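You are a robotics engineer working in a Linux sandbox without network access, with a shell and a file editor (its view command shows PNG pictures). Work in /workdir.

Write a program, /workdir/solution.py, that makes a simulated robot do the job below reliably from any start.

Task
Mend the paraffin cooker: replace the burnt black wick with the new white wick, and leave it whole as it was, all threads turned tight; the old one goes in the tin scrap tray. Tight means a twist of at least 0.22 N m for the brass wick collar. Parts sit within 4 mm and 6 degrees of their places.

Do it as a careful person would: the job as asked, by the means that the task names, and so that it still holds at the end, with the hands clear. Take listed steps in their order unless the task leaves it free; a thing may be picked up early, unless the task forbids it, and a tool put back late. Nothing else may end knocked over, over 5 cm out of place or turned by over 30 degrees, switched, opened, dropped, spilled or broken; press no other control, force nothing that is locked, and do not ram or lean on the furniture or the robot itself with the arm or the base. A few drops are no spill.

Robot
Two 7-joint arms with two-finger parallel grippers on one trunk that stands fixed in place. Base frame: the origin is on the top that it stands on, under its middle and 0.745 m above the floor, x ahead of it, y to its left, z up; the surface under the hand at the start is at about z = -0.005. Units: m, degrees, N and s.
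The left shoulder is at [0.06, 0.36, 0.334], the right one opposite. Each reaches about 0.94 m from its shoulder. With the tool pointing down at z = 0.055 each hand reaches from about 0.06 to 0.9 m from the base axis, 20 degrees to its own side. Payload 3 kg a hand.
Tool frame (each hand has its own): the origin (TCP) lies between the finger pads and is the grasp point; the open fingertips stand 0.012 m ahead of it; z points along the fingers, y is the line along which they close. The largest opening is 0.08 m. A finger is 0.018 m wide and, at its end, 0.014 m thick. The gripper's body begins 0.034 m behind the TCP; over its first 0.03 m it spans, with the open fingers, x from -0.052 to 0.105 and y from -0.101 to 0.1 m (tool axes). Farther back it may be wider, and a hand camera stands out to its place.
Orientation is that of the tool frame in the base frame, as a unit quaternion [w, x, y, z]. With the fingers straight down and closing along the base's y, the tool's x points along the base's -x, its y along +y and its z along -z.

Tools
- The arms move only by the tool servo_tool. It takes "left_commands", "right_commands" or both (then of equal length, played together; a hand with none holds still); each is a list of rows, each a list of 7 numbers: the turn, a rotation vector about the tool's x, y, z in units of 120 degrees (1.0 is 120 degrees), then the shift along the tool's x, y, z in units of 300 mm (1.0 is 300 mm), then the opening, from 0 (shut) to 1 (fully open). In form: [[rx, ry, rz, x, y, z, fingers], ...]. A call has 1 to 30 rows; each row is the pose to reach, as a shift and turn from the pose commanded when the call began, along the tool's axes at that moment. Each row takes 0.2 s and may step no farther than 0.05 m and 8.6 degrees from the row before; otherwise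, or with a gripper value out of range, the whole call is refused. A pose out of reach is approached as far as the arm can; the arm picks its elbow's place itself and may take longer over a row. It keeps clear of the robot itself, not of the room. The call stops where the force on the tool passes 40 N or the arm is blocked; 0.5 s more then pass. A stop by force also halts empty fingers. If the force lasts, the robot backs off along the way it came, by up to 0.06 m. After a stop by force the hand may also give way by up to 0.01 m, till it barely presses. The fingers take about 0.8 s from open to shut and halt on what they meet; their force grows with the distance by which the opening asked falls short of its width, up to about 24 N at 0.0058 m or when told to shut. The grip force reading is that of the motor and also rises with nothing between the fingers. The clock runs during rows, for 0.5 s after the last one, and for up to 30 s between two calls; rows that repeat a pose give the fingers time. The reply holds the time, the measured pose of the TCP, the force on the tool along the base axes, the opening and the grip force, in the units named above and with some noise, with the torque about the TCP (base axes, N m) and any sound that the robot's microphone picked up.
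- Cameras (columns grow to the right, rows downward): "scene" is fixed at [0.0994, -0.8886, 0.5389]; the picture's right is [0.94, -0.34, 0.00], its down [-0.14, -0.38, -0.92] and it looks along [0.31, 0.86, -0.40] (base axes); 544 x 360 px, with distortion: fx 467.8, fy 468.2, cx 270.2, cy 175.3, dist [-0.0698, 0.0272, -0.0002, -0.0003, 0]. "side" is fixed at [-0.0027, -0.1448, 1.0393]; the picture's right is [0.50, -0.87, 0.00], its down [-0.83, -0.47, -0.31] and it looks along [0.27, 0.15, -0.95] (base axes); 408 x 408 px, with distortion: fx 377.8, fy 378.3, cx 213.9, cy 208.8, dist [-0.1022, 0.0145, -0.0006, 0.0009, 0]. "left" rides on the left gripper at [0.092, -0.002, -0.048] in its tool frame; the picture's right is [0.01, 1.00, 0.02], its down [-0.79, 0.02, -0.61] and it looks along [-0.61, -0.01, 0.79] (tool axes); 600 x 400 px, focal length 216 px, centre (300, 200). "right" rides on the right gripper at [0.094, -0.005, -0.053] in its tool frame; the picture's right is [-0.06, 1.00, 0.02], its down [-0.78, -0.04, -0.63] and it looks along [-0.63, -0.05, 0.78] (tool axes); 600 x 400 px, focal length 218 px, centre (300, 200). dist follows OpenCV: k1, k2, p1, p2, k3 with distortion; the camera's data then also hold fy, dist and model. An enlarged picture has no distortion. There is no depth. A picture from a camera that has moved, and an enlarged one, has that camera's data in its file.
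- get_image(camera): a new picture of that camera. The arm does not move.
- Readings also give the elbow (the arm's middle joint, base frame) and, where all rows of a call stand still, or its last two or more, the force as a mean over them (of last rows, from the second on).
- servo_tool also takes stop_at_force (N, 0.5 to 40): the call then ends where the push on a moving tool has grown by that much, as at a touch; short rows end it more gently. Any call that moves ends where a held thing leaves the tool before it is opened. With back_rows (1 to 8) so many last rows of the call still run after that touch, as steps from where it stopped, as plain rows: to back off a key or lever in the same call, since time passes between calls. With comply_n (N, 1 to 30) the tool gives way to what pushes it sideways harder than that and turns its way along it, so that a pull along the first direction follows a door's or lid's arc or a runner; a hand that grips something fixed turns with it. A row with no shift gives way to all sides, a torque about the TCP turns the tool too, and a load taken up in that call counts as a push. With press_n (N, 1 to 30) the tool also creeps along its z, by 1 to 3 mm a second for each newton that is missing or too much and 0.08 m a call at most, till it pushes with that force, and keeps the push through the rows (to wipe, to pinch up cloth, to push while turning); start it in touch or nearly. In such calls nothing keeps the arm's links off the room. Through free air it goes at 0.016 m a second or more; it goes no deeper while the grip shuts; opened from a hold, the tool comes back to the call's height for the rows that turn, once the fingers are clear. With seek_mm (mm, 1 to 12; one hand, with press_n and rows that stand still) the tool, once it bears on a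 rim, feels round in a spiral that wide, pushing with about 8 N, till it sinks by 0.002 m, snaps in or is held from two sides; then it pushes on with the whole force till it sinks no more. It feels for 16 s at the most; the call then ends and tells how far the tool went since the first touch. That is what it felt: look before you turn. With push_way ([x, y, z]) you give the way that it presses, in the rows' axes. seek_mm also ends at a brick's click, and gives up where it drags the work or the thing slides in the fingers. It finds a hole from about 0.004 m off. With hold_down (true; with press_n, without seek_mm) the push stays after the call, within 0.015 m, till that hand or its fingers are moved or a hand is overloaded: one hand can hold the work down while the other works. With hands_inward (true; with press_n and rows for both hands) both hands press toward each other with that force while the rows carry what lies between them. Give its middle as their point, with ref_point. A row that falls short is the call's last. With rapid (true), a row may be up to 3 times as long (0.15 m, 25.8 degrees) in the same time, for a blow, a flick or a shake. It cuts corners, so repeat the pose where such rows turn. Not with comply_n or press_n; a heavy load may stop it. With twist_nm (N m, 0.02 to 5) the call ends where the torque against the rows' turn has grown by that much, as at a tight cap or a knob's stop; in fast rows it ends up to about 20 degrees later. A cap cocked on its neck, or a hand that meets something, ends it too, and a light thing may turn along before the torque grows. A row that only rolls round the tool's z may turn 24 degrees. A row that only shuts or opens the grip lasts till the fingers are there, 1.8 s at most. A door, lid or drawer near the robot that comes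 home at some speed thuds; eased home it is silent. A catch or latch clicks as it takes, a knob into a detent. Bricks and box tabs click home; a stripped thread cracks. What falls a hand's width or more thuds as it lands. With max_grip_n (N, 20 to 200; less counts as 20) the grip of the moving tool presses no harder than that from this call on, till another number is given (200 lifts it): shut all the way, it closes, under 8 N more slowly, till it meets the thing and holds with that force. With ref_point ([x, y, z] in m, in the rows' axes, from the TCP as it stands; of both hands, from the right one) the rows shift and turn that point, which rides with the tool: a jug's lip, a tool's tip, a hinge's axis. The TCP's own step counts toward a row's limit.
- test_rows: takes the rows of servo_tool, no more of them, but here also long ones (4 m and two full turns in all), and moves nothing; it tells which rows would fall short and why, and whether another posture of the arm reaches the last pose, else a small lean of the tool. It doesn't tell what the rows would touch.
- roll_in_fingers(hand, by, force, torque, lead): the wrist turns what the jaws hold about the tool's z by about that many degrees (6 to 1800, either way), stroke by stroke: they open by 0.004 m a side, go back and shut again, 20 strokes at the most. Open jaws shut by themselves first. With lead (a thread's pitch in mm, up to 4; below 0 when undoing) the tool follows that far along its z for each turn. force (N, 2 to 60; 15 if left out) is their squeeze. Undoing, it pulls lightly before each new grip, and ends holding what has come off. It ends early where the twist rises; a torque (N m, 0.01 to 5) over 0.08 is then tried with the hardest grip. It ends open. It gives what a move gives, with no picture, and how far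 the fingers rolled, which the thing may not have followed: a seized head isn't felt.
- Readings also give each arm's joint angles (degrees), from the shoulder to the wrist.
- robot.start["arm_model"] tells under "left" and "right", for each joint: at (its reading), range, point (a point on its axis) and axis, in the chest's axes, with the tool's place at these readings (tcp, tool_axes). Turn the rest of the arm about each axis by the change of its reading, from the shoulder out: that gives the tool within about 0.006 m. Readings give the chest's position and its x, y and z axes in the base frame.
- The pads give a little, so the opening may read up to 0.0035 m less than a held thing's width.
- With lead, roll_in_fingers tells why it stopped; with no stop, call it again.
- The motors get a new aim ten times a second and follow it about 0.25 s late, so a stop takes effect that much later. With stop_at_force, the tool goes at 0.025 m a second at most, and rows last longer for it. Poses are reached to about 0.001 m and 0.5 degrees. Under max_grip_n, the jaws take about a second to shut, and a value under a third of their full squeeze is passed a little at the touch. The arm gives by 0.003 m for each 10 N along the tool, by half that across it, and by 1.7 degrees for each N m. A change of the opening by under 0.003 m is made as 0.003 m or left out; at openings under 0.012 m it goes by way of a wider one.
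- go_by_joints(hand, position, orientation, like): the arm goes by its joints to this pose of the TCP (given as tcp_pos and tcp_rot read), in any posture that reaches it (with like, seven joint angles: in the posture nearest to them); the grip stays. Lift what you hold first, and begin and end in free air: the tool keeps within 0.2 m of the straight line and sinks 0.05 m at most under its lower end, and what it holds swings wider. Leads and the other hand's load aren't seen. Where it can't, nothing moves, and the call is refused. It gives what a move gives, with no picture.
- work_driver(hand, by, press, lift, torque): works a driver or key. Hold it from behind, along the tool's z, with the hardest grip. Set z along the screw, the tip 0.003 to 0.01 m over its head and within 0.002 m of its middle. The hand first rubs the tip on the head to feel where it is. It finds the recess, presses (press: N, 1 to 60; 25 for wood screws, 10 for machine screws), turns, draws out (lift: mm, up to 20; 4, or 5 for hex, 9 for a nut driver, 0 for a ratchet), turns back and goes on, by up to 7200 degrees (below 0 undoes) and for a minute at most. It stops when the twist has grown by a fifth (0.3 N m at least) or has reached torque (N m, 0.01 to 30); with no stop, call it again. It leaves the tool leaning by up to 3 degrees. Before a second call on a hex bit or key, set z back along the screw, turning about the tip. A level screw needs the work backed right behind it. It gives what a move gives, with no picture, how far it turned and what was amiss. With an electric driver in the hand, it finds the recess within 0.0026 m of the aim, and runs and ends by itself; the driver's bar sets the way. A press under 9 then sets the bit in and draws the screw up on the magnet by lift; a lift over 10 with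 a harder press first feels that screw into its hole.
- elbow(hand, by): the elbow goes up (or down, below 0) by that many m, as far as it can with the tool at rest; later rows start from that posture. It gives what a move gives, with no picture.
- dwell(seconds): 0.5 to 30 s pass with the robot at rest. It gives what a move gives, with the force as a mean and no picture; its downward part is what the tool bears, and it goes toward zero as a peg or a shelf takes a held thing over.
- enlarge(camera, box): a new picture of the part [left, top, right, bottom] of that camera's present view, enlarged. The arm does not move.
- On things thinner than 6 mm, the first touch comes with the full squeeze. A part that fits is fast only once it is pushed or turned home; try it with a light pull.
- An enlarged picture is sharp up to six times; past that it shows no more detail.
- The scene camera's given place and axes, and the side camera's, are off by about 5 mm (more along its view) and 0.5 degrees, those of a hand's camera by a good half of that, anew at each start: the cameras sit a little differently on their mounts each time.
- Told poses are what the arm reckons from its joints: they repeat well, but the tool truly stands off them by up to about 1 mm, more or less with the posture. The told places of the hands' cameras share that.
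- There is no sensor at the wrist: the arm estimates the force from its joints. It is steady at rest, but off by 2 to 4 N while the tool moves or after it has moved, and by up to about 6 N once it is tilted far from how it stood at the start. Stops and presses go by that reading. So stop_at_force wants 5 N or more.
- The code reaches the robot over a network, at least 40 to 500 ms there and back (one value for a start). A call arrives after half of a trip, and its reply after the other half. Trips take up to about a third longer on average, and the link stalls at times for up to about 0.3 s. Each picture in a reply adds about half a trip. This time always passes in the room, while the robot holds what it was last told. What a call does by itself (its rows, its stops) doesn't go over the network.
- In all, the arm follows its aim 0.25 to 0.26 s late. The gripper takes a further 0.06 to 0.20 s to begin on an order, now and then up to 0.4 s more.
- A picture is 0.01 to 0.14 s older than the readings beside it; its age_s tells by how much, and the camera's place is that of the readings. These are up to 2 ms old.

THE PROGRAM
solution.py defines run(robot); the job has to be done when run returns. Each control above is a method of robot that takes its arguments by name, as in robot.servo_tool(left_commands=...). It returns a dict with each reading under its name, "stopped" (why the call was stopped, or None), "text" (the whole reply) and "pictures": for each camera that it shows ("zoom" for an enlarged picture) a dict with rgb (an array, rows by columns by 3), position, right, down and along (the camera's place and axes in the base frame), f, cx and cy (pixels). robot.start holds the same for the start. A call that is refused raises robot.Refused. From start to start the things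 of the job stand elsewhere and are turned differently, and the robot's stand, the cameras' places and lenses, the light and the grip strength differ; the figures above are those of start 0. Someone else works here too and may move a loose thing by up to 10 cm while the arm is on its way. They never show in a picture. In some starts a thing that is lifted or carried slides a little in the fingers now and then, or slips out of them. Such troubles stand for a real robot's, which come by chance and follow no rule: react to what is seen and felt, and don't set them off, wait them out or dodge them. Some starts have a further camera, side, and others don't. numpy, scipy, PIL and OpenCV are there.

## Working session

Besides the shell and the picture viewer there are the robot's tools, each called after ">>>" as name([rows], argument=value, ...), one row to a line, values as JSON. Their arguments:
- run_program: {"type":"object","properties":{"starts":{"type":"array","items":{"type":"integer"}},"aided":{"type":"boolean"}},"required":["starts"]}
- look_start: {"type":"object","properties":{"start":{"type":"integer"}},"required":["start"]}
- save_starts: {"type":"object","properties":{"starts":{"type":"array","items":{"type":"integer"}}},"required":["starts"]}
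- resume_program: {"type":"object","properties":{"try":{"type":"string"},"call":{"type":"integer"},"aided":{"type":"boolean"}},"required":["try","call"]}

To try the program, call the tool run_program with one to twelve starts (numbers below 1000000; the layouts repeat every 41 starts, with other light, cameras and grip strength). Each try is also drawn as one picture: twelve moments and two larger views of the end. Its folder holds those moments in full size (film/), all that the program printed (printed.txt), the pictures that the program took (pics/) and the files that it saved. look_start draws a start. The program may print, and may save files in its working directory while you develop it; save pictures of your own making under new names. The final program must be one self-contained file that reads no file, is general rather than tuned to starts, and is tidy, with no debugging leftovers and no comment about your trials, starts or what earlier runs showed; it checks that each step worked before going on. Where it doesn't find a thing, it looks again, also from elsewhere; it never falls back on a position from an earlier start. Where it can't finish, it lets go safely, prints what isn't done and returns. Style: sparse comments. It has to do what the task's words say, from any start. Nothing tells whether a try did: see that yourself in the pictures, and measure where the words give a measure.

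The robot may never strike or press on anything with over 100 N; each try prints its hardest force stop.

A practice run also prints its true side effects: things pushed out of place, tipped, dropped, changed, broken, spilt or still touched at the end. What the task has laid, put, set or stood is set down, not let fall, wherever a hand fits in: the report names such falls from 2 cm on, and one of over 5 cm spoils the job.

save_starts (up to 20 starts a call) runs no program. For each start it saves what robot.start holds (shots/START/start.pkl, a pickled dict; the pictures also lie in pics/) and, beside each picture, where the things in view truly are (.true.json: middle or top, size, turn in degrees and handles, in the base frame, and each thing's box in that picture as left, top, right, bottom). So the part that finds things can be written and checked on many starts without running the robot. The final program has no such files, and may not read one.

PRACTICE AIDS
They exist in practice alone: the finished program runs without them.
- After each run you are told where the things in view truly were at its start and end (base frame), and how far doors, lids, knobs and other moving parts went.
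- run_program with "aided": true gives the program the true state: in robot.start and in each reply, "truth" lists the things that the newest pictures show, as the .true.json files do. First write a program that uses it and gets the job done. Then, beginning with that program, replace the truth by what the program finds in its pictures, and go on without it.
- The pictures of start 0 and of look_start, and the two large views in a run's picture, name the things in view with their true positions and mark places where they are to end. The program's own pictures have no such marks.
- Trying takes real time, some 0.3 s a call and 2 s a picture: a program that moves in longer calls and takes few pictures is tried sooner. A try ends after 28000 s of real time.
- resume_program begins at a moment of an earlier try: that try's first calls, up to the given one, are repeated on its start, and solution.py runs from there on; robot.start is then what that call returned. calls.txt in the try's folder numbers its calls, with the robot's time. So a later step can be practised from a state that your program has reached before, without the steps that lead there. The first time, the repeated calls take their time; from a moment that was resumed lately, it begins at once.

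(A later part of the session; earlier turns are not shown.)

```bash
cd /workdir && cat src/e_find.py src/f_plan.py
```

```text
# ---------------------------------------------------------------- finding things

def find_cooker(views):
    """Where green surrounds orange, roughly."""
    spots = shifts(grid(np.arange(0, 0.8, 0.008), np.arange(-0.8, 0.8, 0.008), [TOP]))
    around = way(np.arange(0, 360, 20))
    score = 0
    for view in views:
        green = view.tone[..., 1] - view.tone[..., 0]
        deck, casing, table = (sample(green, view.project(place(spots, r * around + z * UP))).mean(1)
                               for r, z in ((0.078, 0.052), (0.03, 0.11), (0.14, 0)))
        score = score + np.maximum(np.minimum(deck - casing, deck - table), 0)
    return spots[score.argmax()]


def in_line(view, body, aside, deep):
    """The body shifted to where this one picture has it, whatever the camera's error."""
    ray = unit(body.middle - view.eye)
    across = unit(np.cross(ray, view.pose[:3, 1]))
    body = slide([view], body, (aside, aside, deep / 3), axes=np.array([across, np.cross(ray, across), 3 * ray]))
    return fit([view], body, [0.004] * 3 + [0.5] * 3)


def pad_offset(views):
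    """Where one camera's pictures have the open fingers, in the tool's axes."""
    views = [copy.copy(view) for view in views]
    for view in views:
        view.hand = view.hand.at(np.eye(4))
    pads = slide(views, Body(PADS), (0.009, 0.009, 0.007), axes=(views[0].pose[:3, :3] * [1, 1, 2]).T)
    return fit(views, pads, [0.003] * 3 + [0] * 3, reaches=(0.001, 0.0005, 0.0003)).pose[:3, 3]


def calibrate(views, cooker, aside, deep):
    """The cooker's place and size together with each camera's error, from several sides."""
    fixes = list({id(view.fix): view.fix for view in views}.values())
    for fix in fixes:
        fix[:3] -= pad_offset([view for view in views if view.fix is fix])
    by_pads = np.array(fixes) * [1, 1, 1, 0, 0, 0]
    pairs = [[(*pair[:4], 12) for pair in pair_edges(v, [in_line(v, cooker, aside, deep)], (), 0.001)]
             for v in views]

    def build(x):
        for fix, value in zip(fixes, by_pads + x[5:].reshape(-1, 6)):
            fix[:] = value
        pose = shift(x[0], x[1], TOP + x[2] - cooker.pose[2, 3]) @ cooker.pose @ rot("z", x[3])
        return [Body(cooker.shape, pose, cooker.scale + x[4])]

    spread = np.array([0.02, 0.02, 0.008, 3, 0.08] + ([0.0005] * 3 + [0.3] * 3) * len(fixes))
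    x = solve(views, build, np.zeros(len(spread)), 10 * spread, pairs, 5)
    return build(refine(views, build, spread, x=x, reaches=(0.001, 0.0006)))[0]


def scan(views, body, ways, spots, tolerance, others):
    """The body set down on each spot at whichever of the turns matches best, and how well that does."""
    laid, own = body.laid(ways), body.at(np.eye(4))
    scores, shown = np.zeros((len(ways), len(spots))), np.full(len(spots), 0.5)
    tiles = np.unique(np.round(spots / 0.14), axis=0, return_inverse=True)[1].ravel()
    for view in views:
        seen = view.shows(spots + own.middle, (view.hand, *others)) | view.shows(spots + 2 * own.middle, (view.hand, *others))
        shown += seen
        for tile in np.unique(tiles[seen]):
            some = np.flatnonzero(seen & (tiles == tile))
            centre = spots[some].mean(0)
            for row, pose in zip(scores, laid):
                there = body.at(shift(*centre) @ pose)
                edges, normals = view.outline(there, framed=False)
                few = np.linspace(0, len(edges) - 1, 64).astype(int)
                uv = view.project(there.world(edges[few, :3]) + (spots[some] - centre)[:, None])
                row[some] += view.agreement(uv, normals[few], view.pixels(tolerance, centre)).mean(1)
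    return shifts(spots) @ laid[scores.argmax(0)], scores.max(0) / shown


def tipped(tilts):
    """Turns that tip an upright thing by these angles, to all sides."""
    return np.array([rot("z", yaw) @ rot("x", a) for a in tilts
                     for yaw in np.linspace(0, 360, 1 + int(30 * way(a)[1]), endpoint=False)])


def peaks(spots, scores, count, apart_by):
    best, scores = [], scores.copy()
    while len(best) < count and scores.max(initial=0) > 0:
        best.append(scores.argmax())
        scores[norm(spots - spots[best[-1]]) < apart_by] = 0
    return best


def likelier(views, kept, found, others):
    """The place found by search only if it is clearly the better one, and the more so the farther off."""
    doubt = 0.03 + min(8 * apart(kept.pose, found.pose), 0.17)
    return found if match(views, found, others) > match(views, kept, others) + doubt else kept


def on_level(views, body, reach, others, give=0.0):
    """The body moved on its level, within reach, to where the pictures have it."""
    found = slide(views, body, (reach, reach, 0), others)
    if body.folds:
        found = swivel(views, found, 12, others)
    kept, found = (fit(views, b, (0.002, 0.002, give, 0, 0, bool(body.folds)), others) for b in (body, found))
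    return likelier(views, kept, found, others)


def anyhow(views, body, others):
    """The body moved and turned freely, also end for end, to where the pictures have it nearby."""
    tries, step = [], 0.06 * body.radius
    leans = np.array([turn([a, b, 0]) for a, b in grid(span(10, 5), span(10, 5))])
    nudges = (shifts(grid(*[span(2 * step, step)] * 3))[:, None] @ leans).reshape(-1, 4, 4)
    centre = body.at(np.eye(4)).middle
    for flip in (0, 180):
        found = slide(views, body.at(body.pose @ about(centre, rot("x", flip))), [6 * step] * 3, others, finest=3 * step)
        for tolerance in (step, 0.6 * step):
            found = best_move(views, found, found.pose @ about(centre, nudges) @ inv(found.pose), tolerance, others)
            if body.folds:
                found = swivel(views, found, 180 / body.folds, others)
            found = fit(views, found, (0.003, 0.003, 0.003, 4, 4, bool(body.folds)), others, found.pose @ shift(*centre))
        tries.append(found)
    return max(tries, key=lambda found: match(views, found, others))


def stretch(views, body, others, spread):
    """Refine the place, turn and size of something that stands on the table."""
    def build(x):
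        return [Body(body.shape, shift(*x[:2]) @ body.pose @ rot("z", x[2]), body.scale + x[3], body.folds)]

    return build(refine(views, build, (0.01, 0.01, 4, spread), others, (0.006, 0.004, 0.003, 0.002)))[0]


def find_leaflet(views, near, others):
    tries = []
    for yaw, size in itertools.product(np.arange(-130, -49, 5), (0.94, 1.0, 1.06)):
        body = Body(LEAFLET, shift(*near) @ rot("z", yaw) @ shift(0, 0.25, 0.002), size)
        edges = LEAFLET.edges[::4]
        offsets = grid(span(0.3, 0.012), span(0.17, 0.008), [0]) @ body.pose[:3, :3].T
        score = 0
        for view in views:
            points = body.world(edges[:, :3]) + offsets[:, None]
            uv, normals = view.normals(points, points + edges[:, 3:] @ body.pose[:3, :3].T / 1000)
            score = score + (view.agreement(uv, normals, 2.8) * sample(view.open, uv / 4)).mean(1)
        tries.append((score.max(), body.at(shift(*offsets[score.argmax()]) @ body.pose)))
    tries = [stretch(views, body, others, 0.05) for _, body in sorted(tries, key=lambda t: -t[0])[:5]]
    return max(tries, key=lambda body: match(views, body, others, 0.002))


def find_table(views, inside, others):
    """The table's right, far and left edges as (outward normal, distance), round the points inside."""
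    centre, along = inside.mean(0), span(0.4, 0.02)
    masks = [view.uncovered(others, centre[2]) for view in views]
    best = -1, None
    for yaw in span(24, 0.75):
        total, edges = 0, []
        for normal in way(yaw + span(90, 90)):
            side = np.cross(UP, normal)
            out = ((inside - centre) @ normal).max() + np.arange(0.005, 0.6, 0.004)
            points = centre + out[:, None, None] * normal + along[:, None] * side
            votes, seen = 0, 25
            for view, mask in zip(views, masks):
                uv, normals = view.normals(points, points + side / 1000)
                weight = sample(mask, uv / 4)
                votes, seen = votes + (view.agreement(uv, normals, 1.4) * weight).sum(1), seen + weight.sum(1)
            score = votes / seen
            first = np.argmax(score >= min(0.6 * score.max(), 0.3))
            total += score[first:first + 4].max()
            edges.append((normal, centre @ normal + out[first]))
        best = max(best, (total, edges), key=lambda t: t[0])
    return best[1]


# ---------------------------------------------------------------- planning

class Bench:
    """What stands where, and how the arms get about among it."""

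    def __init__(self, arms):
        self.arms, self.arm = arms, arms[-1]
        self.parts = cooker_parts()
        self.stand, self.spreader, self.casing, _, _, self.collar, self.burnt, self.wick = self.parts
        self.wick.seated = False
        self.tank, self.fittings, self.tray = Body(TANK), Body(FITTINGS), Body(TRAY, shift(z=-1), folds=2)
        self.leaflet, self.edges, self.shunned, self.missing = None, [], [], []
        self.load = self.grip = self.heading = None

    @property
    def level(self):
        return self.tank.pose[2, 3]

    @property
    def built(self):
        return [self.tank, self.fittings] + [part for part in self.parts if part.seated]

    def seat(self, part):
        return self.tank.pose @ shift(z=part.metres(part.seat)) @ rot("z", part.yaw)

    def move_cooker(self, pose):
        """Its height is the measure of the table's, so the loose things follow in that."""
        change, rise, built = pose @ inv(self.tank.pose), shift(z=pose[2, 3] - self.level), self.built
        for body in (self.tank, self.fittings, self.tray, *self.parts):
            body.pose = (change if body in built else rise) @ body.pose

    def whole(self, body):
        """A thing with all that is fixed to it, and what may hide it."""
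        members = self.built if body is self.tank else [body]
        return joined(*members) if body is self.tank else body, self.covers(*members)

    def put(self, body, found):
        if body is self.tank:
            self.move_cooker(found.pose)
        body.pose, body.scale = found.pose, found.scale

    def aboard(self, part):
        return norm(self.tank.local(part.middle)[:2]) < 45

    def covers(self, *but):
        """What may hide a thing from a camera."""
        bodies = [self.tank, self.fittings, *self.parts, self.tray, self.leaflet, Body(MOUNTS)]
        return [body for body in bodies if body not in but]

    def obstacles(self, but=None):
        """Bodies, each with the berth to give it."""
        return ([(part.solid, 0.002 if part.seated else 0.008) for part in self.parts if part is not but]
                + [(body, 0.002) for body in (self.tank, self.fittings, self.tray) if body is not but]
                + [(self.leaflet, 0.015), (Body(MOUNTS), 0.008)])

    def inside(self, points, beyond=(0, 0, 0)):
        return np.min([distance + extra - points @ normal for (normal, distance), extra in zip(self.edges, beyond)], 0)

    def room(self, arm, poses, opening, but=None, grip=None):
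        """How far the arm keeps from all but one part, up to 0.03 m; with a grip, it carries that part."""
        cloud = hand_points(opening)
        if grip is not None:
            cloud = np.vstack([cloud, but.at(inv(grip)).skin])
        points = place(poses, cloud)
        elbow, wrist = arm.posture(poses)[:2]
        links = np.concatenate([np.linspace(elbow, wrist, 5, axis=1), place(poses, np.outer([-0.13, -0.23], UP))], 1)
        girth = np.array([0.085] * 5 + [0.055, 0.06])
        bodies = self.obstacles(but) + [(body, 0.02) for other in self.arms if other is not arm for body in other.idle]
        gaps = [self.inside(points, OVERHANG), (self.inside(links, OVERHANG) - girth) / 4,
                3 * (points[..., 2] - self.level), links[..., 2] - self.level - girth]
        for body, berth in bodies:
            gaps += [body.gap(points, berth + 0.03) - berth, body.gap(links, 0.15) - girth - berth]
        return np.min([gap.min(1) for gap in gaps], 0)

    def route(self, arm, start, goal, part=None, grip=None):
        """Legs (pose, bulge) that lead from start to goal over and round the things."""
        ends, hand = np.array([start, goal]), (part.opening if part else WIDE, part, grip)
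        at_ends, slack = self.room(arm, ends, *hand) - 0.001, min(arm.posture(ends)[3].min(), 0)
        if at_ends[1] < -0.01:
            return None

        @functools.lru_cache(maxsize=None)
        def margin(leg, height, bulge):
            """The least room on a leg, leaving out what can't be helped near the ends."""
            a, b = (start, raised(start, height), raised(goal, height), goal)[leg:leg + 2]
            length = abs(arm.polar(a) - arm.polar(b)) @ [1, 0.009, 1, 0.002, 0.002, 0.002] + abs(bulge)
            poses = arm.between(a, b, np.linspace(0, 1, int(length / 0.025) + 2), bulge)
            if arm.posture(poses)[3].min() < slack - 0.008:
                return -1
            room = self.room(arm, poses, *hand)
            gone = norm(poses[:, None, :2, 3] - ends[:, :2, 3])
            return room[room < (at_ends + 0.1 * gone).min(1)].min(initial=1)

        ways = itertools.product(np.arange(ends[:, 2, 3].min(), 0.6, 0.025), span(0.15, 0.05), (0.015, 0.007, 0))
        for height, bulge, need in sorted(ways, key=lambda w: w[0] + abs(w[1]) / 2 - 20 * w[2]):
            if min(margin(0, height, 0), margin(2, height, 0)) >= 0 and margin(1, height, bulge) >= need:
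                return [(raised(start, height), 0), (raised(goal, height), bulge), (goal, 0)]

    def detour(self, goal):
        """A route for the arm at work, by way of an easy pose if need be."""
        arm, load = self.arm, (self.load, self.grip)
        legs = self.route(arm, arm.pose, goal, *load)
        for reach, share in itertools.product((0.42, 0.32, 0.52), (0.5, 0, 1)):
            if legs is None:
                _, angle, _, yaw, *_ = arm.polar(arm.pose) * (1 - share) + arm.polar(goal) * share
                via = shift(*arm.shoulder + reach * way(angle) + 0.06 * UP) @ facing(yaw)
                first, second = self.route(arm, arm.pose, via, *load), self.route(arm, via, goal, *load)
                legs = first and second and first + second
        return legs

    def workable(self, arm, part, poses, costs, rise, least=0.0):
        """The tool poses from which the hand can rise straight up, as (cost, index), cheapest first."""
        corners = hand_points(part.opening)[ConvexHull(hand_points(part.opening)).vertices]
        index = np.flatnonzero((poses[:, 2, :3] @ corners.T).min(1) + poses[:, 2, 3] > self.level + 0.0015)
        poses = poses[index]
        slack = np.minimum(arm.posture(poses)[3], arm.posture(shift(z=rise + 0.04) @ poses)[3])
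        slack -= np.where((part is self.collar) & (poses[:, 2, 3] > self.level + 0.05), 0.02, 0.004) + least
        costs = costs[index] + 8 * np.maximum(0.025 - slack, 0)
        for shy, T in self.shunned:
            costs += 0.3 * (shy is arm) * np.exp(-norm((poses - T)[:, :2, 3]) / 0.1 - norm((poses - T)[:, :3, 0]))
        order, found = np.array([k for k in np.argsort(costs) if slack[k] > 0]), []
        for i in range(0, min(len(order), 1500), 24):
            some, room = order[i:i + 24], 1
            for z in (0, rise / 2, rise, rise + 0.04):
                room = np.minimum(room, self.room(arm, shift(z=z) @ poses[some], part.opening, part))
                some, room = some[room > least], room[room > least]
            found = sorted(found + list(zip(costs[some] + 15 * np.maximum(0.015 - room, 0), index[some])))
            while found and found[0][0] <= costs[order[i + 24:1500]].min(initial=np.inf):
                yield found.pop(0)

    def plan(self, part, places, costs, tilts=None):
        """The best arm, grip and goal for seating the part or, with tilts, for setting it down."""
        seating, lift = tilts is None, part.rise(self.aboard(part))
        if self.load:
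            choices, lifted = [(0, self.arm, self.grip)], part.pose
        else:
            grips, dislike = part.grips()
            lifted = shift(z=lift) @ part.pose
            choices = [(cost + 0.05 * (arm is not self.arm), arm, grips[k]) for arm in self.arms
                       for cost, k in self.workable(arm, part, part.pose @ grips, dislike, lift)]
        if not seating:
            costs = np.add.outer(costs, np.abs(tilts) / 25).ravel()
        best, plan, tried, goals, rise = np.inf, None, set(), places, part.rise(seating)
        for cost, arm, grip in sorted(choices, key=lambda choice: choice[0]):
            kind = (arm, *np.round(inv(grip)[:3, 2:], 3).ravel())
            if cost + costs.min() >= best or (kind in tried and not seating):
                continue
            tried.add(kind)
            if not seating:
                ways = turns("y", tilts) @ rot("z", 90 - bearing(grip[:, 1]))
                goals = (places[:, None] @ part.laid(ways)).reshape(-1, 4, 4)
            some, totals = goals[cost + costs < best - 0.02], (cost + costs)[cost + costs < best - 0.02]
            totals += abs(arm.posture(some @ grip)[2] - arm.posture(lifted @ grip)[2]) / 1500
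            ends = self.workable(arm, part, some @ grip, totals, rise, 0 if seating else 0.004)
            for total, k in itertools.islice(ends, 0, 40, 8):
                if total < best and self.route(arm, lifted @ grip, shift(z=rise) @ some[k] @ grip, part, grip):
                    best, plan = total, (arm, grip, some[k])
                if total >= best:
                    break
        return plan

    def spots(self, step, margin, but=None):
        """Places on the bare table, and how far each is from the things on it."""
        spots = grid(np.arange(0.02, 0.9, step), np.arange(-0.9, 0.9, step), [self.level])
        spots = spots[self.inside(spots) > margin]
        gaps = np.min([body.gap(spots + 0.012 * UP, margin + 0.1) for body, _ in self.obstacles(but)], 0)
        return spots[gaps > margin], gaps[gaps > margin]

    def parking(self, part, onward):
        """Places on the table where the part is out of the way, and their costs.

        If it is to go onward from there, a new place that both arms reach is best.
        """
        spots, gaps = self.spots(0.04 if part.awkward else 0.025, part.radius + 0.02, part)
        tall = 0.13 if part.shape.skin[:, 2].max() > 40 else 0.07
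        waiting = [self.tray] + [other for other in self.parts if not (other.seated or other.away or other is part)]
        shared = np.all([norm((spots - arm.shoulder)[:, :2]) < 0.76 - 0.06 * onward for arm in self.arms], 0)
        costs = norm(spots - part.pose[:3, 3])
        costs += 1.0 * (~shared | (costs < 0.05)) if onward else 0.2 * shared * (part is not self.collar)
        costs += 4 * np.maximum(part.radius + 0.06 + 0.04 * part.awkward - gaps, 0)
        costs += 1.5 * (part.radius + 0.12 - gaps + np.maximum(0.22 - spots[:, 0], 0))
        costs += 8 * np.maximum(part.radius + 0.09 - np.minimum(self.inside(spots), spots[:, 0]), 0)
        for body, distance in [(self.tank, 0.15)] + [(body, tall) for body in waiting]:
            costs += 20 * np.maximum(part.radius + distance - norm((spots - body.middle)[:, :2]), 0)
        return turned(shifts(spots), costs, 24)

    def goals(self, part, base, onward):
        """Places, costs and tilts for plan()."""
        if base is self.tank:
            poses, costs = turned(self.seat(part)[None], [0.5 * (part is not self.wick)], part.folds or 24)
            return poses, costs * (np.arange(len(costs)) > 0)
        if base is self.tray:
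            spots = grid(span(0.016, 0.016), span(0.008, 0.008), [0.0035])
            tilts = np.r_[part.rests, -part.rests[1]] if part.awkward else [0]
            return *turned(self.tray.pose @ shifts(spots), 10 * norm(spots), 24), tilts
        tilts = [a for a in span(100, 10) if not a or part.awkward and abs(a) < self.tilt_before(part) - 30
                 and not part.steady < abs(a) < 90]
        return *self.parking(part, onward), tilts

    def tilt_before(self, part):
        return 180 if self.load else tilt(part.pose)

    def choose(self, part, base):
        """A move that takes the part to its base; else one that rights it, hands it on or frees it."""
        moves = [(part, base, False)] * bool(base) + [(part, base, True)] * (base is self.tray)
        moves += [(part, None, False), (part, None, True)]
        moves += [(other, None, False) for other in sorted(self.parts[:6], key=lambda p: norm(p.middle - part.middle))
                  if other.away and other is not part and norm(other.middle - part.middle) < other.radius + 0.13]
        for mover, target, awkward in moves:
            if self.load and (mover, awkward) != (self.load, self.load.awkward):
                continue
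            mover.awkward, part.away = awkward, False
            plan = self.plan(mover, *self.goals(mover, target, mover is part and base is not None))
            if plan:
                return mover, target, *plan
        raise Trouble(f"no hand can move the {part.name}")

    def vantage(self, point, distance, but, seen):
        """A tool pose that shows the point, unlike those it was seen from."""
        arm = self.arm
        poses = np.array([facing(yaw, pitch) for yaw in range(0, 360, 15) for pitch in (0, 18, 36)] * 3)
        extra = np.repeat([0, 0.06, 0.12], len(poses) // 3)
        cameras = poses @ arm.mount
        poses[:, :3, 3] = point - cameras[:, :3, 3] - (distance + extra[:, None]) * cameras[:, :3, 2]
        _, _, roll, slack = arm.posture(poses)
        costs = 3 * extra + abs(roll - arm.posture(arm.pose)[2]) / 1000
        for T in seen:
            costs += np.maximum(80 - norm(turn_of(inv(T) @ poses)), 0) / 100
        for k in np.argsort(costs):
            eye = (poses[k] @ arm.mount)[:3, 3]
            if (slack[k] > 0.025 and not any(body.hides(point[None], eye)[0] for body in self.covers(*but))
                    and self.room(arm, poses[k:k + 1], WIDE, self.load, self.grip)[0] > 0.015
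                    and self.route(arm, arm.pose, poses[k], self.load, self.grip)):
                return poses[k]

    def resting_pose(self, arm):
        angles = np.sign(arm.shoulder[1]) * np.arange(50, -25, -10)
        poses = np.array([shift(*arm.shoulder + 0.3 * way(a) + 0.26 * UP) @ facing(a) for a in angles])
        return poses[np.argmax(np.minimum(self.room(arm, poses, WIDE), 0.01))]

    def swing(self, point):
        """The widest run of yaws through which the hand can turn round the collar."""
        arm, collar = self.arm, self.collar
        yaws = bearing(point - arm.shoulder) - arm.mid_roll + span(120, 10)
        poses = np.array([shift(*point + 0.002 * UP) @ facing(yaw) for yaw in yaws])
        runs, count = ndimage.label((arm.posture(poses)[3] > 0) & (self.room(arm, poses, collar.opening, collar) > 0))
        yaws = max((yaws[runs == k + 1] for k in range(count)), key=len, default=[])
        if len(yaws) < 4:
            raise Trouble("the hand has no room to turn the collar")
        return yaws[max(len(yaws) - 21, 0) // 2:][:21]


def turned(poses, costs, count):
    """Each pose at so many turns about its axis."""
    poses = poses[:, None] @ turns("z", np.arange(count) * 360 / count)
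    return poses.reshape(-1, 4, 4), np.repeat(costs, count).astype(float)
```

```bash
cd /workdir && cat src/g_job.py | head -330
```

```text
# ---------------------------------------------------------------- the job

class Looker(Bench):
    """Keeps the bench's record true to what the cameras show."""

    def go(self, goal):
        legs, rows = self.detour(goal), 8 if self.inside(self.arm.shoulder, OVERHANG) < 0.25 else 18
        if legs is None: note('NO WAY', np.round(self.arm.polar(goal), 2)); state(self, 999)  #dev
        for pose, bulge in legs or ():
            if self.arm.move(pose, 0.025 if self.load else 0.036, bulge, rows):
                self.balk(goal)
        if legs is None:
            self.balk(goal)
        self.follow()

    def balk(self, pose):
        self.shunned.append((self.arm, pose))
        raise Again

    def follow(self):
        if self.load:
            self.load.pose = self.arm.pose @ inv(self.grip)

    def rest(self, arm):
        self.arm = arm
        self.go(self.resting_pose(arm))
        arm.idle = arm.bodies(arm.pose)

    def use(self, arm):
        if arm is not self.arm:
            self.rest(self.arm)
            self.arm = arm

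    def tour(self, point, distance, but, frame=None):
        """Pictures of the point from up to three sides."""
        seen, views = [], []
        while len(views) < 3 and len(seen) < 5:
            pose = self.vantage(point, distance, but, seen)
            if pose is None:
                break
            seen.append(pose)
            try:
                self.go(pose)
            except Lost:
                raise
            except Again:
                continue
            views.append(self.arm.look(frame))
        return views

    def pictures(self, *where):
        """A tour by the arm at work and, if that shows too little, by the other."""
        views = self.tour(*where)
        if len(views) < 3 and not self.load:
            self.use(next(arm for arm in self.arms if arm is not self.arm))
            views += self.tour(*where)
        return views

    def size_up(self, cooker):
        for body in (self.tank, self.fittings, *self.parts):
            body.scale = cooker.scale
        self.tank.pose = self.fittings.pose = cooker.pose
        for part in self.built[2:]:
            part.pose = self.seat(part)

    def overview(self):
        """From high up, roughly: the cooker, the leaflet and the table's edges."""
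        views = [arm.look() for arm in self.arms]
        for ahead, height, pitch in ((0.33, 0.45, 28), (0.38, 0.42, 38), (0.3, 0.52, 20)):
            for arm in self.arms:
                arm.move(raised(arm.pose, 0.4))
                arm.move(shift(ahead, arm.pose[1, 3], height) @ facing(0, pitch))
                arm.idle = arm.bodies(arm.pose)
            views += [arm.look() for arm in self.arms]
            cooker = calibrate(views[2:], Body(COOKER, find_cooker(views[2:]), 1.03), 0.04, 0.05)
            others = [cooker, Body(MOUNTS)]
            self.leaflet = find_leaflet(views, cooker.pose[:3, 3], others)
            note('overview', match(views[2:], cooker, (), 0.002), match(views, self.leaflet, others, 0.002))  #dev
            if min(match(views[2:], cooker, (), 0.002), match(views, self.leaflet, others, 0.002)) > 0.3:
                self.size_up(cooker)
                feet = np.vstack([cooker.skin, self.leaflet.skin]) * [1, 1, 0] + self.level * UP
                self.edges = find_table(views, feet, others + [self.leaflet])
                return views
        raise Trouble("the cooker and its leaflet aren't in sight")

    def survey(self):
        views, close = self.overview(), []
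        self.rest(self.arms[1])
        for arm in self.arms:
            self.use(arm)
            close += self.tour(self.stand.middle, 0.26, self.built)
        cooker = calibrate(views[2:] + close, Body(COOKER, self.tank.pose, self.tank.scale), 0.01, 0.015)
        self.size_up(cooker)
        for body in (self.stand, self.casing, self.fittings):
            others = self.covers(body, self.stand if body is self.stand else None)
            body.pose = fit(close, swivel(close, body, 180 / body.folds, others), (0, 0, 0, 0, 0, 2), others).pose
        for part in (self.stand, self.casing):
            part.yaw = wrap(bearing((inv(self.fittings.pose) @ part.pose)[:, 0]), 360 / part.folds)
        self.size_up(cooker.at(self.fittings.pose))
        cooker = calibrate(views[2:] + close, joined(*self.built), 0, 0)
        note('cooker', match(close, cooker), self.stand.yaw, self.casing.yaw, [e[1] for e in self.edges])  #dev
        if match(close, cooker) < 0.45:
            raise Trouble("the cooker doesn't look as expected")
        self.size_up(cooker)
        self.heading, self.missing = bearing(self.tank.pose[:, 0]), [self.tray, self.wick]
        while self.missing:
            self.find(self.missing[0], views + close)

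    def settle(self, views, body, guess):
        """The guess at a thing's place, made to fit the pictures, and how well it does."""
        others = self.whole(body)[1]
        if body in self.parts:
            found = anyhow(views, guess, others)
        else:
            found = on_level(views, guess, 0.016, others)
        if body is self.tank:
            fittings = swivel(views, self.fittings.at(found.pose), 60, others + [self.tank.at(found.pose)])
            found = on_level(views, found.at(fittings.pose), 0, others)
        if body is self.tray:
            found = stretch(views, found, others, 0.05)
        return match(views, found, others), found

    def search(self, views, body, near):
        """Where the pictures may have a thing, likeliest first. Round the point near it may lie anyhow."""
        whole, others = self.whole(body)
        step = max(0.004, 0.1 * body.radius)
        table = self.spots(step, 0.035 if body is self.tray else 0.008, body)[0]
        yaws = bearing(body.pose[:, 0]) + np.arange(0, 360 / body.folds if body.folds > 1 else 1, 12)
        sets = [(turns("z", yaws), table)]
        if body in self.parts:
            disc = grid(span(0.15, step), span(0.15, step), [0])
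            cooker = [disc[norm(disc) < (0.03 if z else 0.09)] + self.tank.world(48 * UP) + z * UP
                      for z in np.arange(0, 0.11, 1.5 * step)]
            sets += [(tipped(body.rests[1:]), table),
                     (tipped(range(0, 181, 12)), np.vstack([near + disc[norm(disc) < 0.15], *cooker]))]
        wiped, guesses = [view.without(others) for view in views[:4]], []
        for ways, spots in sets:
            poses, scores = scan(wiped, whole, ways, spots, step / 2, others)
            guesses += [self.settle(views, body, whole.at(poses[k])) for k in peaks(spots, scores, 3, 0.02)]
            guesses.sort(key=lambda guess: -guess[0])
            note('search', name_of(body), [(round(m, 2), np.round(g.middle * 1000).tolist(), round(tilt(g.pose))) for m, g in guesses[:3]], round(time.process_time()))  #dev
            if guesses and guesses[0][0] > 0.6:
                break
        return [found for mark, found in guesses[:2] if mark > 0.25]

    def confirm(self, body, guess):
        """Go close to where a thing seems to be and record how it lies, if it is there."""
        self.put(body, guess)
        near = self.built if body is self.tank else [body, self.tray]
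        views = self.pictures(guess.middle, 0.13 + 1.3 * body.radius, near, guess.skin)
        mark, found = self.settle(views, body, guess) if views else (0, guess)
        confirmed(self, body, views, found, mark)  #dev
        if mark < SURE:
            return False
        self.put(body, found)
        if body in self.parts:
            self.sort_out(body)
        return True

    def sort_out(self, part):
        """Tell from its pose whether a part is on its seat or in the tray."""
        off = inv(self.seat(part)) @ part.pose
        part.seated = (norm(off[:2, 3]) < 0.003 and abs(off[2, 3]) < (0.008 if part is self.collar else 0.0025)
                       and tilt(off) < 4 and not (part.folds and abs(wrap(bearing(off[:, 0]), 360 / part.folds)) > 5))
        part.away = part is self.burnt and np.all(abs(self.tray.local(part.middle)) < [45, 35, 34])
        if part.seated:
            part.pose = self.seat(part)
        elif tilt(part.pose) < 4 and abs(part.pose[2, 3] - self.level) < 0.003:
            part.pose = shift(*part.middle[:2], self.level) @ rot("z", bearing(part.pose[:, 0]))

    def find(self, body, views=()):
        """Look for a thing in these pictures, then round its last place and then farther off."""
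        last = np.r_[(self.tank if views else body).middle[:2], self.level]
        around = last + 0.25 * way(np.arange(30, 390, 60))
        for point in (last, last + 0.04 * UP, *around[(self.inside(around) > 0) & (around[:, 0] > 0)]):
            views = views or self.pictures(point, 0.38, self.covers())
            if any(self.confirm(body, guess) for guess in self.search(views, body, np.r_[point[:2], self.level])):
                return self.missing.remove(body)
            views = ()
        raise Trouble("something that the job needs is nowhere to be seen")

    def see(self, body, view=None, reach=0.012):
        """Bring a thing's place up to date from a close picture."""
        view = view or self.arm.look(self.frame(body))
        body = self.tank if body in self.built else body
        whole, others = self.whole(body)
        found = on_level([view], whole, reach, others, 0.001 * (body is self.tank))
        mark = match([view], found, others)
        seen(self, view, body, whole, found, mark, others)  #dev
        if mark < (SURE if body in self.parts else 0.3):
            raise Again(body)
        self.put(body, found)

    def see_seated(self, part, views):
        others = self.covers(part)
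        found = fit(views, part, (0.0004, 0.0004, 0.0004, 0.5, 0.5, 0.5), others, reaches=(0.001, 0.0005))
        note('  seated', part.name, match(views, found, others), len(views[0].outline(part, others)[0]), apart(found.pose, part.pose) * 1000, off(part.name, part))  #dev
        return match(views, found, others) > SURE and norm(found.middle - part.middle) < 0.0025

    def see_collar(self, stroke=0):
        """The collar's height and, by the filler cap, how far the tank has followed a stroke."""
        view = self.arm.look(self.frame(self.tank))
        self.see(self.tank, view, 0.006)
        if stroke:
            others = self.covers(self.fittings)
            cap = swivel([view], self.fittings.at(self.tank.pose @ rot("z", -stroke / 2)), abs(stroke) / 2 + 8, others)
            cap = fit([view], cap, (0, 0, 0, 0, 0, 2), others)
            note('  cap', match([view], cap, others, 0.001), bearing(cap.pose[:, 0]))  #dev
            if match([view], cap, others, 0.001) < 0.3:
                raise Again(self.tank)
            self.move_cooker(cap.pose)
        others = self.covers(self.collar)
        collar = slide([view], self.collar.at(shift(z=0.006) @ self.seat(self.collar)), (0, 0, 0.008), others)
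        self.collar.pose = fit([view], collar, (0.0003, 0.0003, 0.002, 0, 0, 0), others).pose
        note('  cap z', (self.collar.pose - self.seat(self.collar))[2, 3] * 1000, match([view], self.collar, others))  #dev

    def frame(self, *bodies):
        """Points that a picture of these things should take in."""
        bodies = [body for body in bodies if body]
        bodies += [self.tank] * any(body in self.built for body in bodies)
        return np.vstack([body.skin + 0.012 * way(a) for body in bodies for a in (0, 120, 240)])

    def see_load(self, view):
        """The load can slide and swing between the pads."""
        self.follow()
        tool, others, found = self.arm.pose, self.covers(self.load), self.load
        for step, angle, count in ((0.002, 4, 7), (0.0007, 1.3, 3)):
            moves = [shift(x, 0, z) @ rot("y", a) for x, z, a in grid(*[span(count, 1)] * 3) * [step, step, angle]]
            found = best_move([view], found, tool @ np.array(moves) @ inv(tool), 0.7 * step, others)
        found = fit([view], found, (0.002, 0.0003, 0.002, 0.1, 2, 0.1), others, tool)
        kept = fit([view], self.load, (0.0004, 0.0003, 0.0004, 0.1, 1, 0.1), others, tool)
        found = likelier([view], kept, found, others)
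        held(self, view, found, match([view], found, others), found is kept)  #dev
        self.grip = inv(found.pose) @ tool
        self.follow()


class Mender(Looker):
    def __init__(self, arms):
        super().__init__(arms)
        self.part, self.clear, self.fumbles = self.stand, 0.0, 0
        self.screwed, self.tight = 0.0, False

    def creep(self, goal, force, pace=0.005):
        if self.arm.move(goal, pace, stop_at_force=force):
            self.balk(goal)
        self.follow()

    def approach(self, part, grip):
        """Bring the open fingers round the part."""
        expected, out = part.pose, part.way_out(part.pose @ grip)
        self.go(shift(*part.rise() * out) @ part.pose @ grip)
        self.see(part)
        if apart(expected, part.pose) > 0.008:
            raise Again
        self.arm.jaws(part.opening)
        for distance in (part.rise() - 0.01, 0):
            self.creep(shift(*distance * out) @ part.pose @ grip, 9)

    def clasp(self, part):
        self.arm.jaws(0)
        if not -0.004 < self.arm.width - part.thick < (0.007 if part.awkward else 0.0025):
            raise Again(part)

    def take(self, part, grip):
        arm, rise = self.arm, part.rise(self.aboard(part))
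        self.approach(part, grip)
        if part is self.collar and part.seated:
            self.unscrew()
            grip = inv(part.pose) @ arm.pose
        else:
            self.clasp(part)
        x, _, z = (inv(part.pose @ grip) @ arm.pose)[:3, 3]
        self.load, self.grip, part.seated = part, grip @ shift(x, 0, z), False
        self.fumbles, self.clear = 0, arm.pose[2, 3] + rise
        self.creep(shift(z=rise) @ arm.aim, 25)

    def lower(self, part, goal, base):
        """Carry the load to its goal, which moves with the base, and bring it down there."""
        arm, seating = self.arm, base is self.tank
        relative = inv(base.pose) @ goal if base else None
        heights = [part.rise(seating)] + seating * [part.metres(part.snug) + 0.008]
        self.go(shift(z=heights[0]) @ goal @ self.grip)
        self.clear = arm.pose[2, 3]
        for height in heights:
            self.creep(shift(z=height) @ goal @ self.grip, 8)
            view = arm.look(self.frame(part, base))
            self.see_load(view)
            if base:
                self.see(base, view)
                goal = base.pose @ relative
            if seating and height == heights[0] and len(self.built) > 2: self.see_seated(self.built[2], [view])  #dev
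            above = shift(z=height - 0.005) @ goal @ self.grip
            if apart(arm.pose, above) > 0.015:
                raise Again
            self.creep(above, 8, 0.004)
        short = 0.003 if seating and part is not self.collar else 0.009 if seating or part.awkward else 0.005
        for feel in (False, True)[:1 + seating]:
            if feel:
                arm.feel_way_in()
            else:
                arm.move(goal @ self.grip, 0.002, stop_at_force=7)
            self.follow()
            self.see_load(arm.look(self.frame(part, base)))
            note('down', part.name, (part.pose - goal)[:3, 3] * 1000, tilt(part.pose), 'FELT' * feel)  #dev
            if (part.pose - goal)[2, 3] < short and tilt(inv(goal) @ part.pose) < (12 if part.awkward else 5):
                return goal
        self.balk(arm.pose)

    def let_go(self):
        arm, part = self.arm, self.part
        self.load = self.grip = None
        arm.jaws(arm.opening or max(part.opening, arm.width + 0.006))
        arm.move(shift(*(part.rise() + 0.01) * part.way_out(arm.pose)) @ arm.aim, 0.015)
        arm.jaws(WIDE)

    def carry(self, part, base=None):
        """Move the part onto the tank, into the tray or, with no base, out of the way."""
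        if self.load and (self.load is not part or self.fumbles > 1):
            part, base = self.load, None
        part, base, arm, grip, goal = self.choose(part, base)
        note('==', part.name, name_of(base), arm.side, round(180 - tilt(grip)), goal[:2, 3], 'AWKWARD' * part.awkward, round(tilt(part.pose)), '->', round(tilt(goal)), round(time.process_time()))  #dev
        self.use(arm)
        self.part = part
        if not self.load:
            self.take(part, grip)
            if apart(grip, self.grip) > 0.005:
                return
        goal = self.lower(part, goal, base)
        self.load = self.grip = None
```

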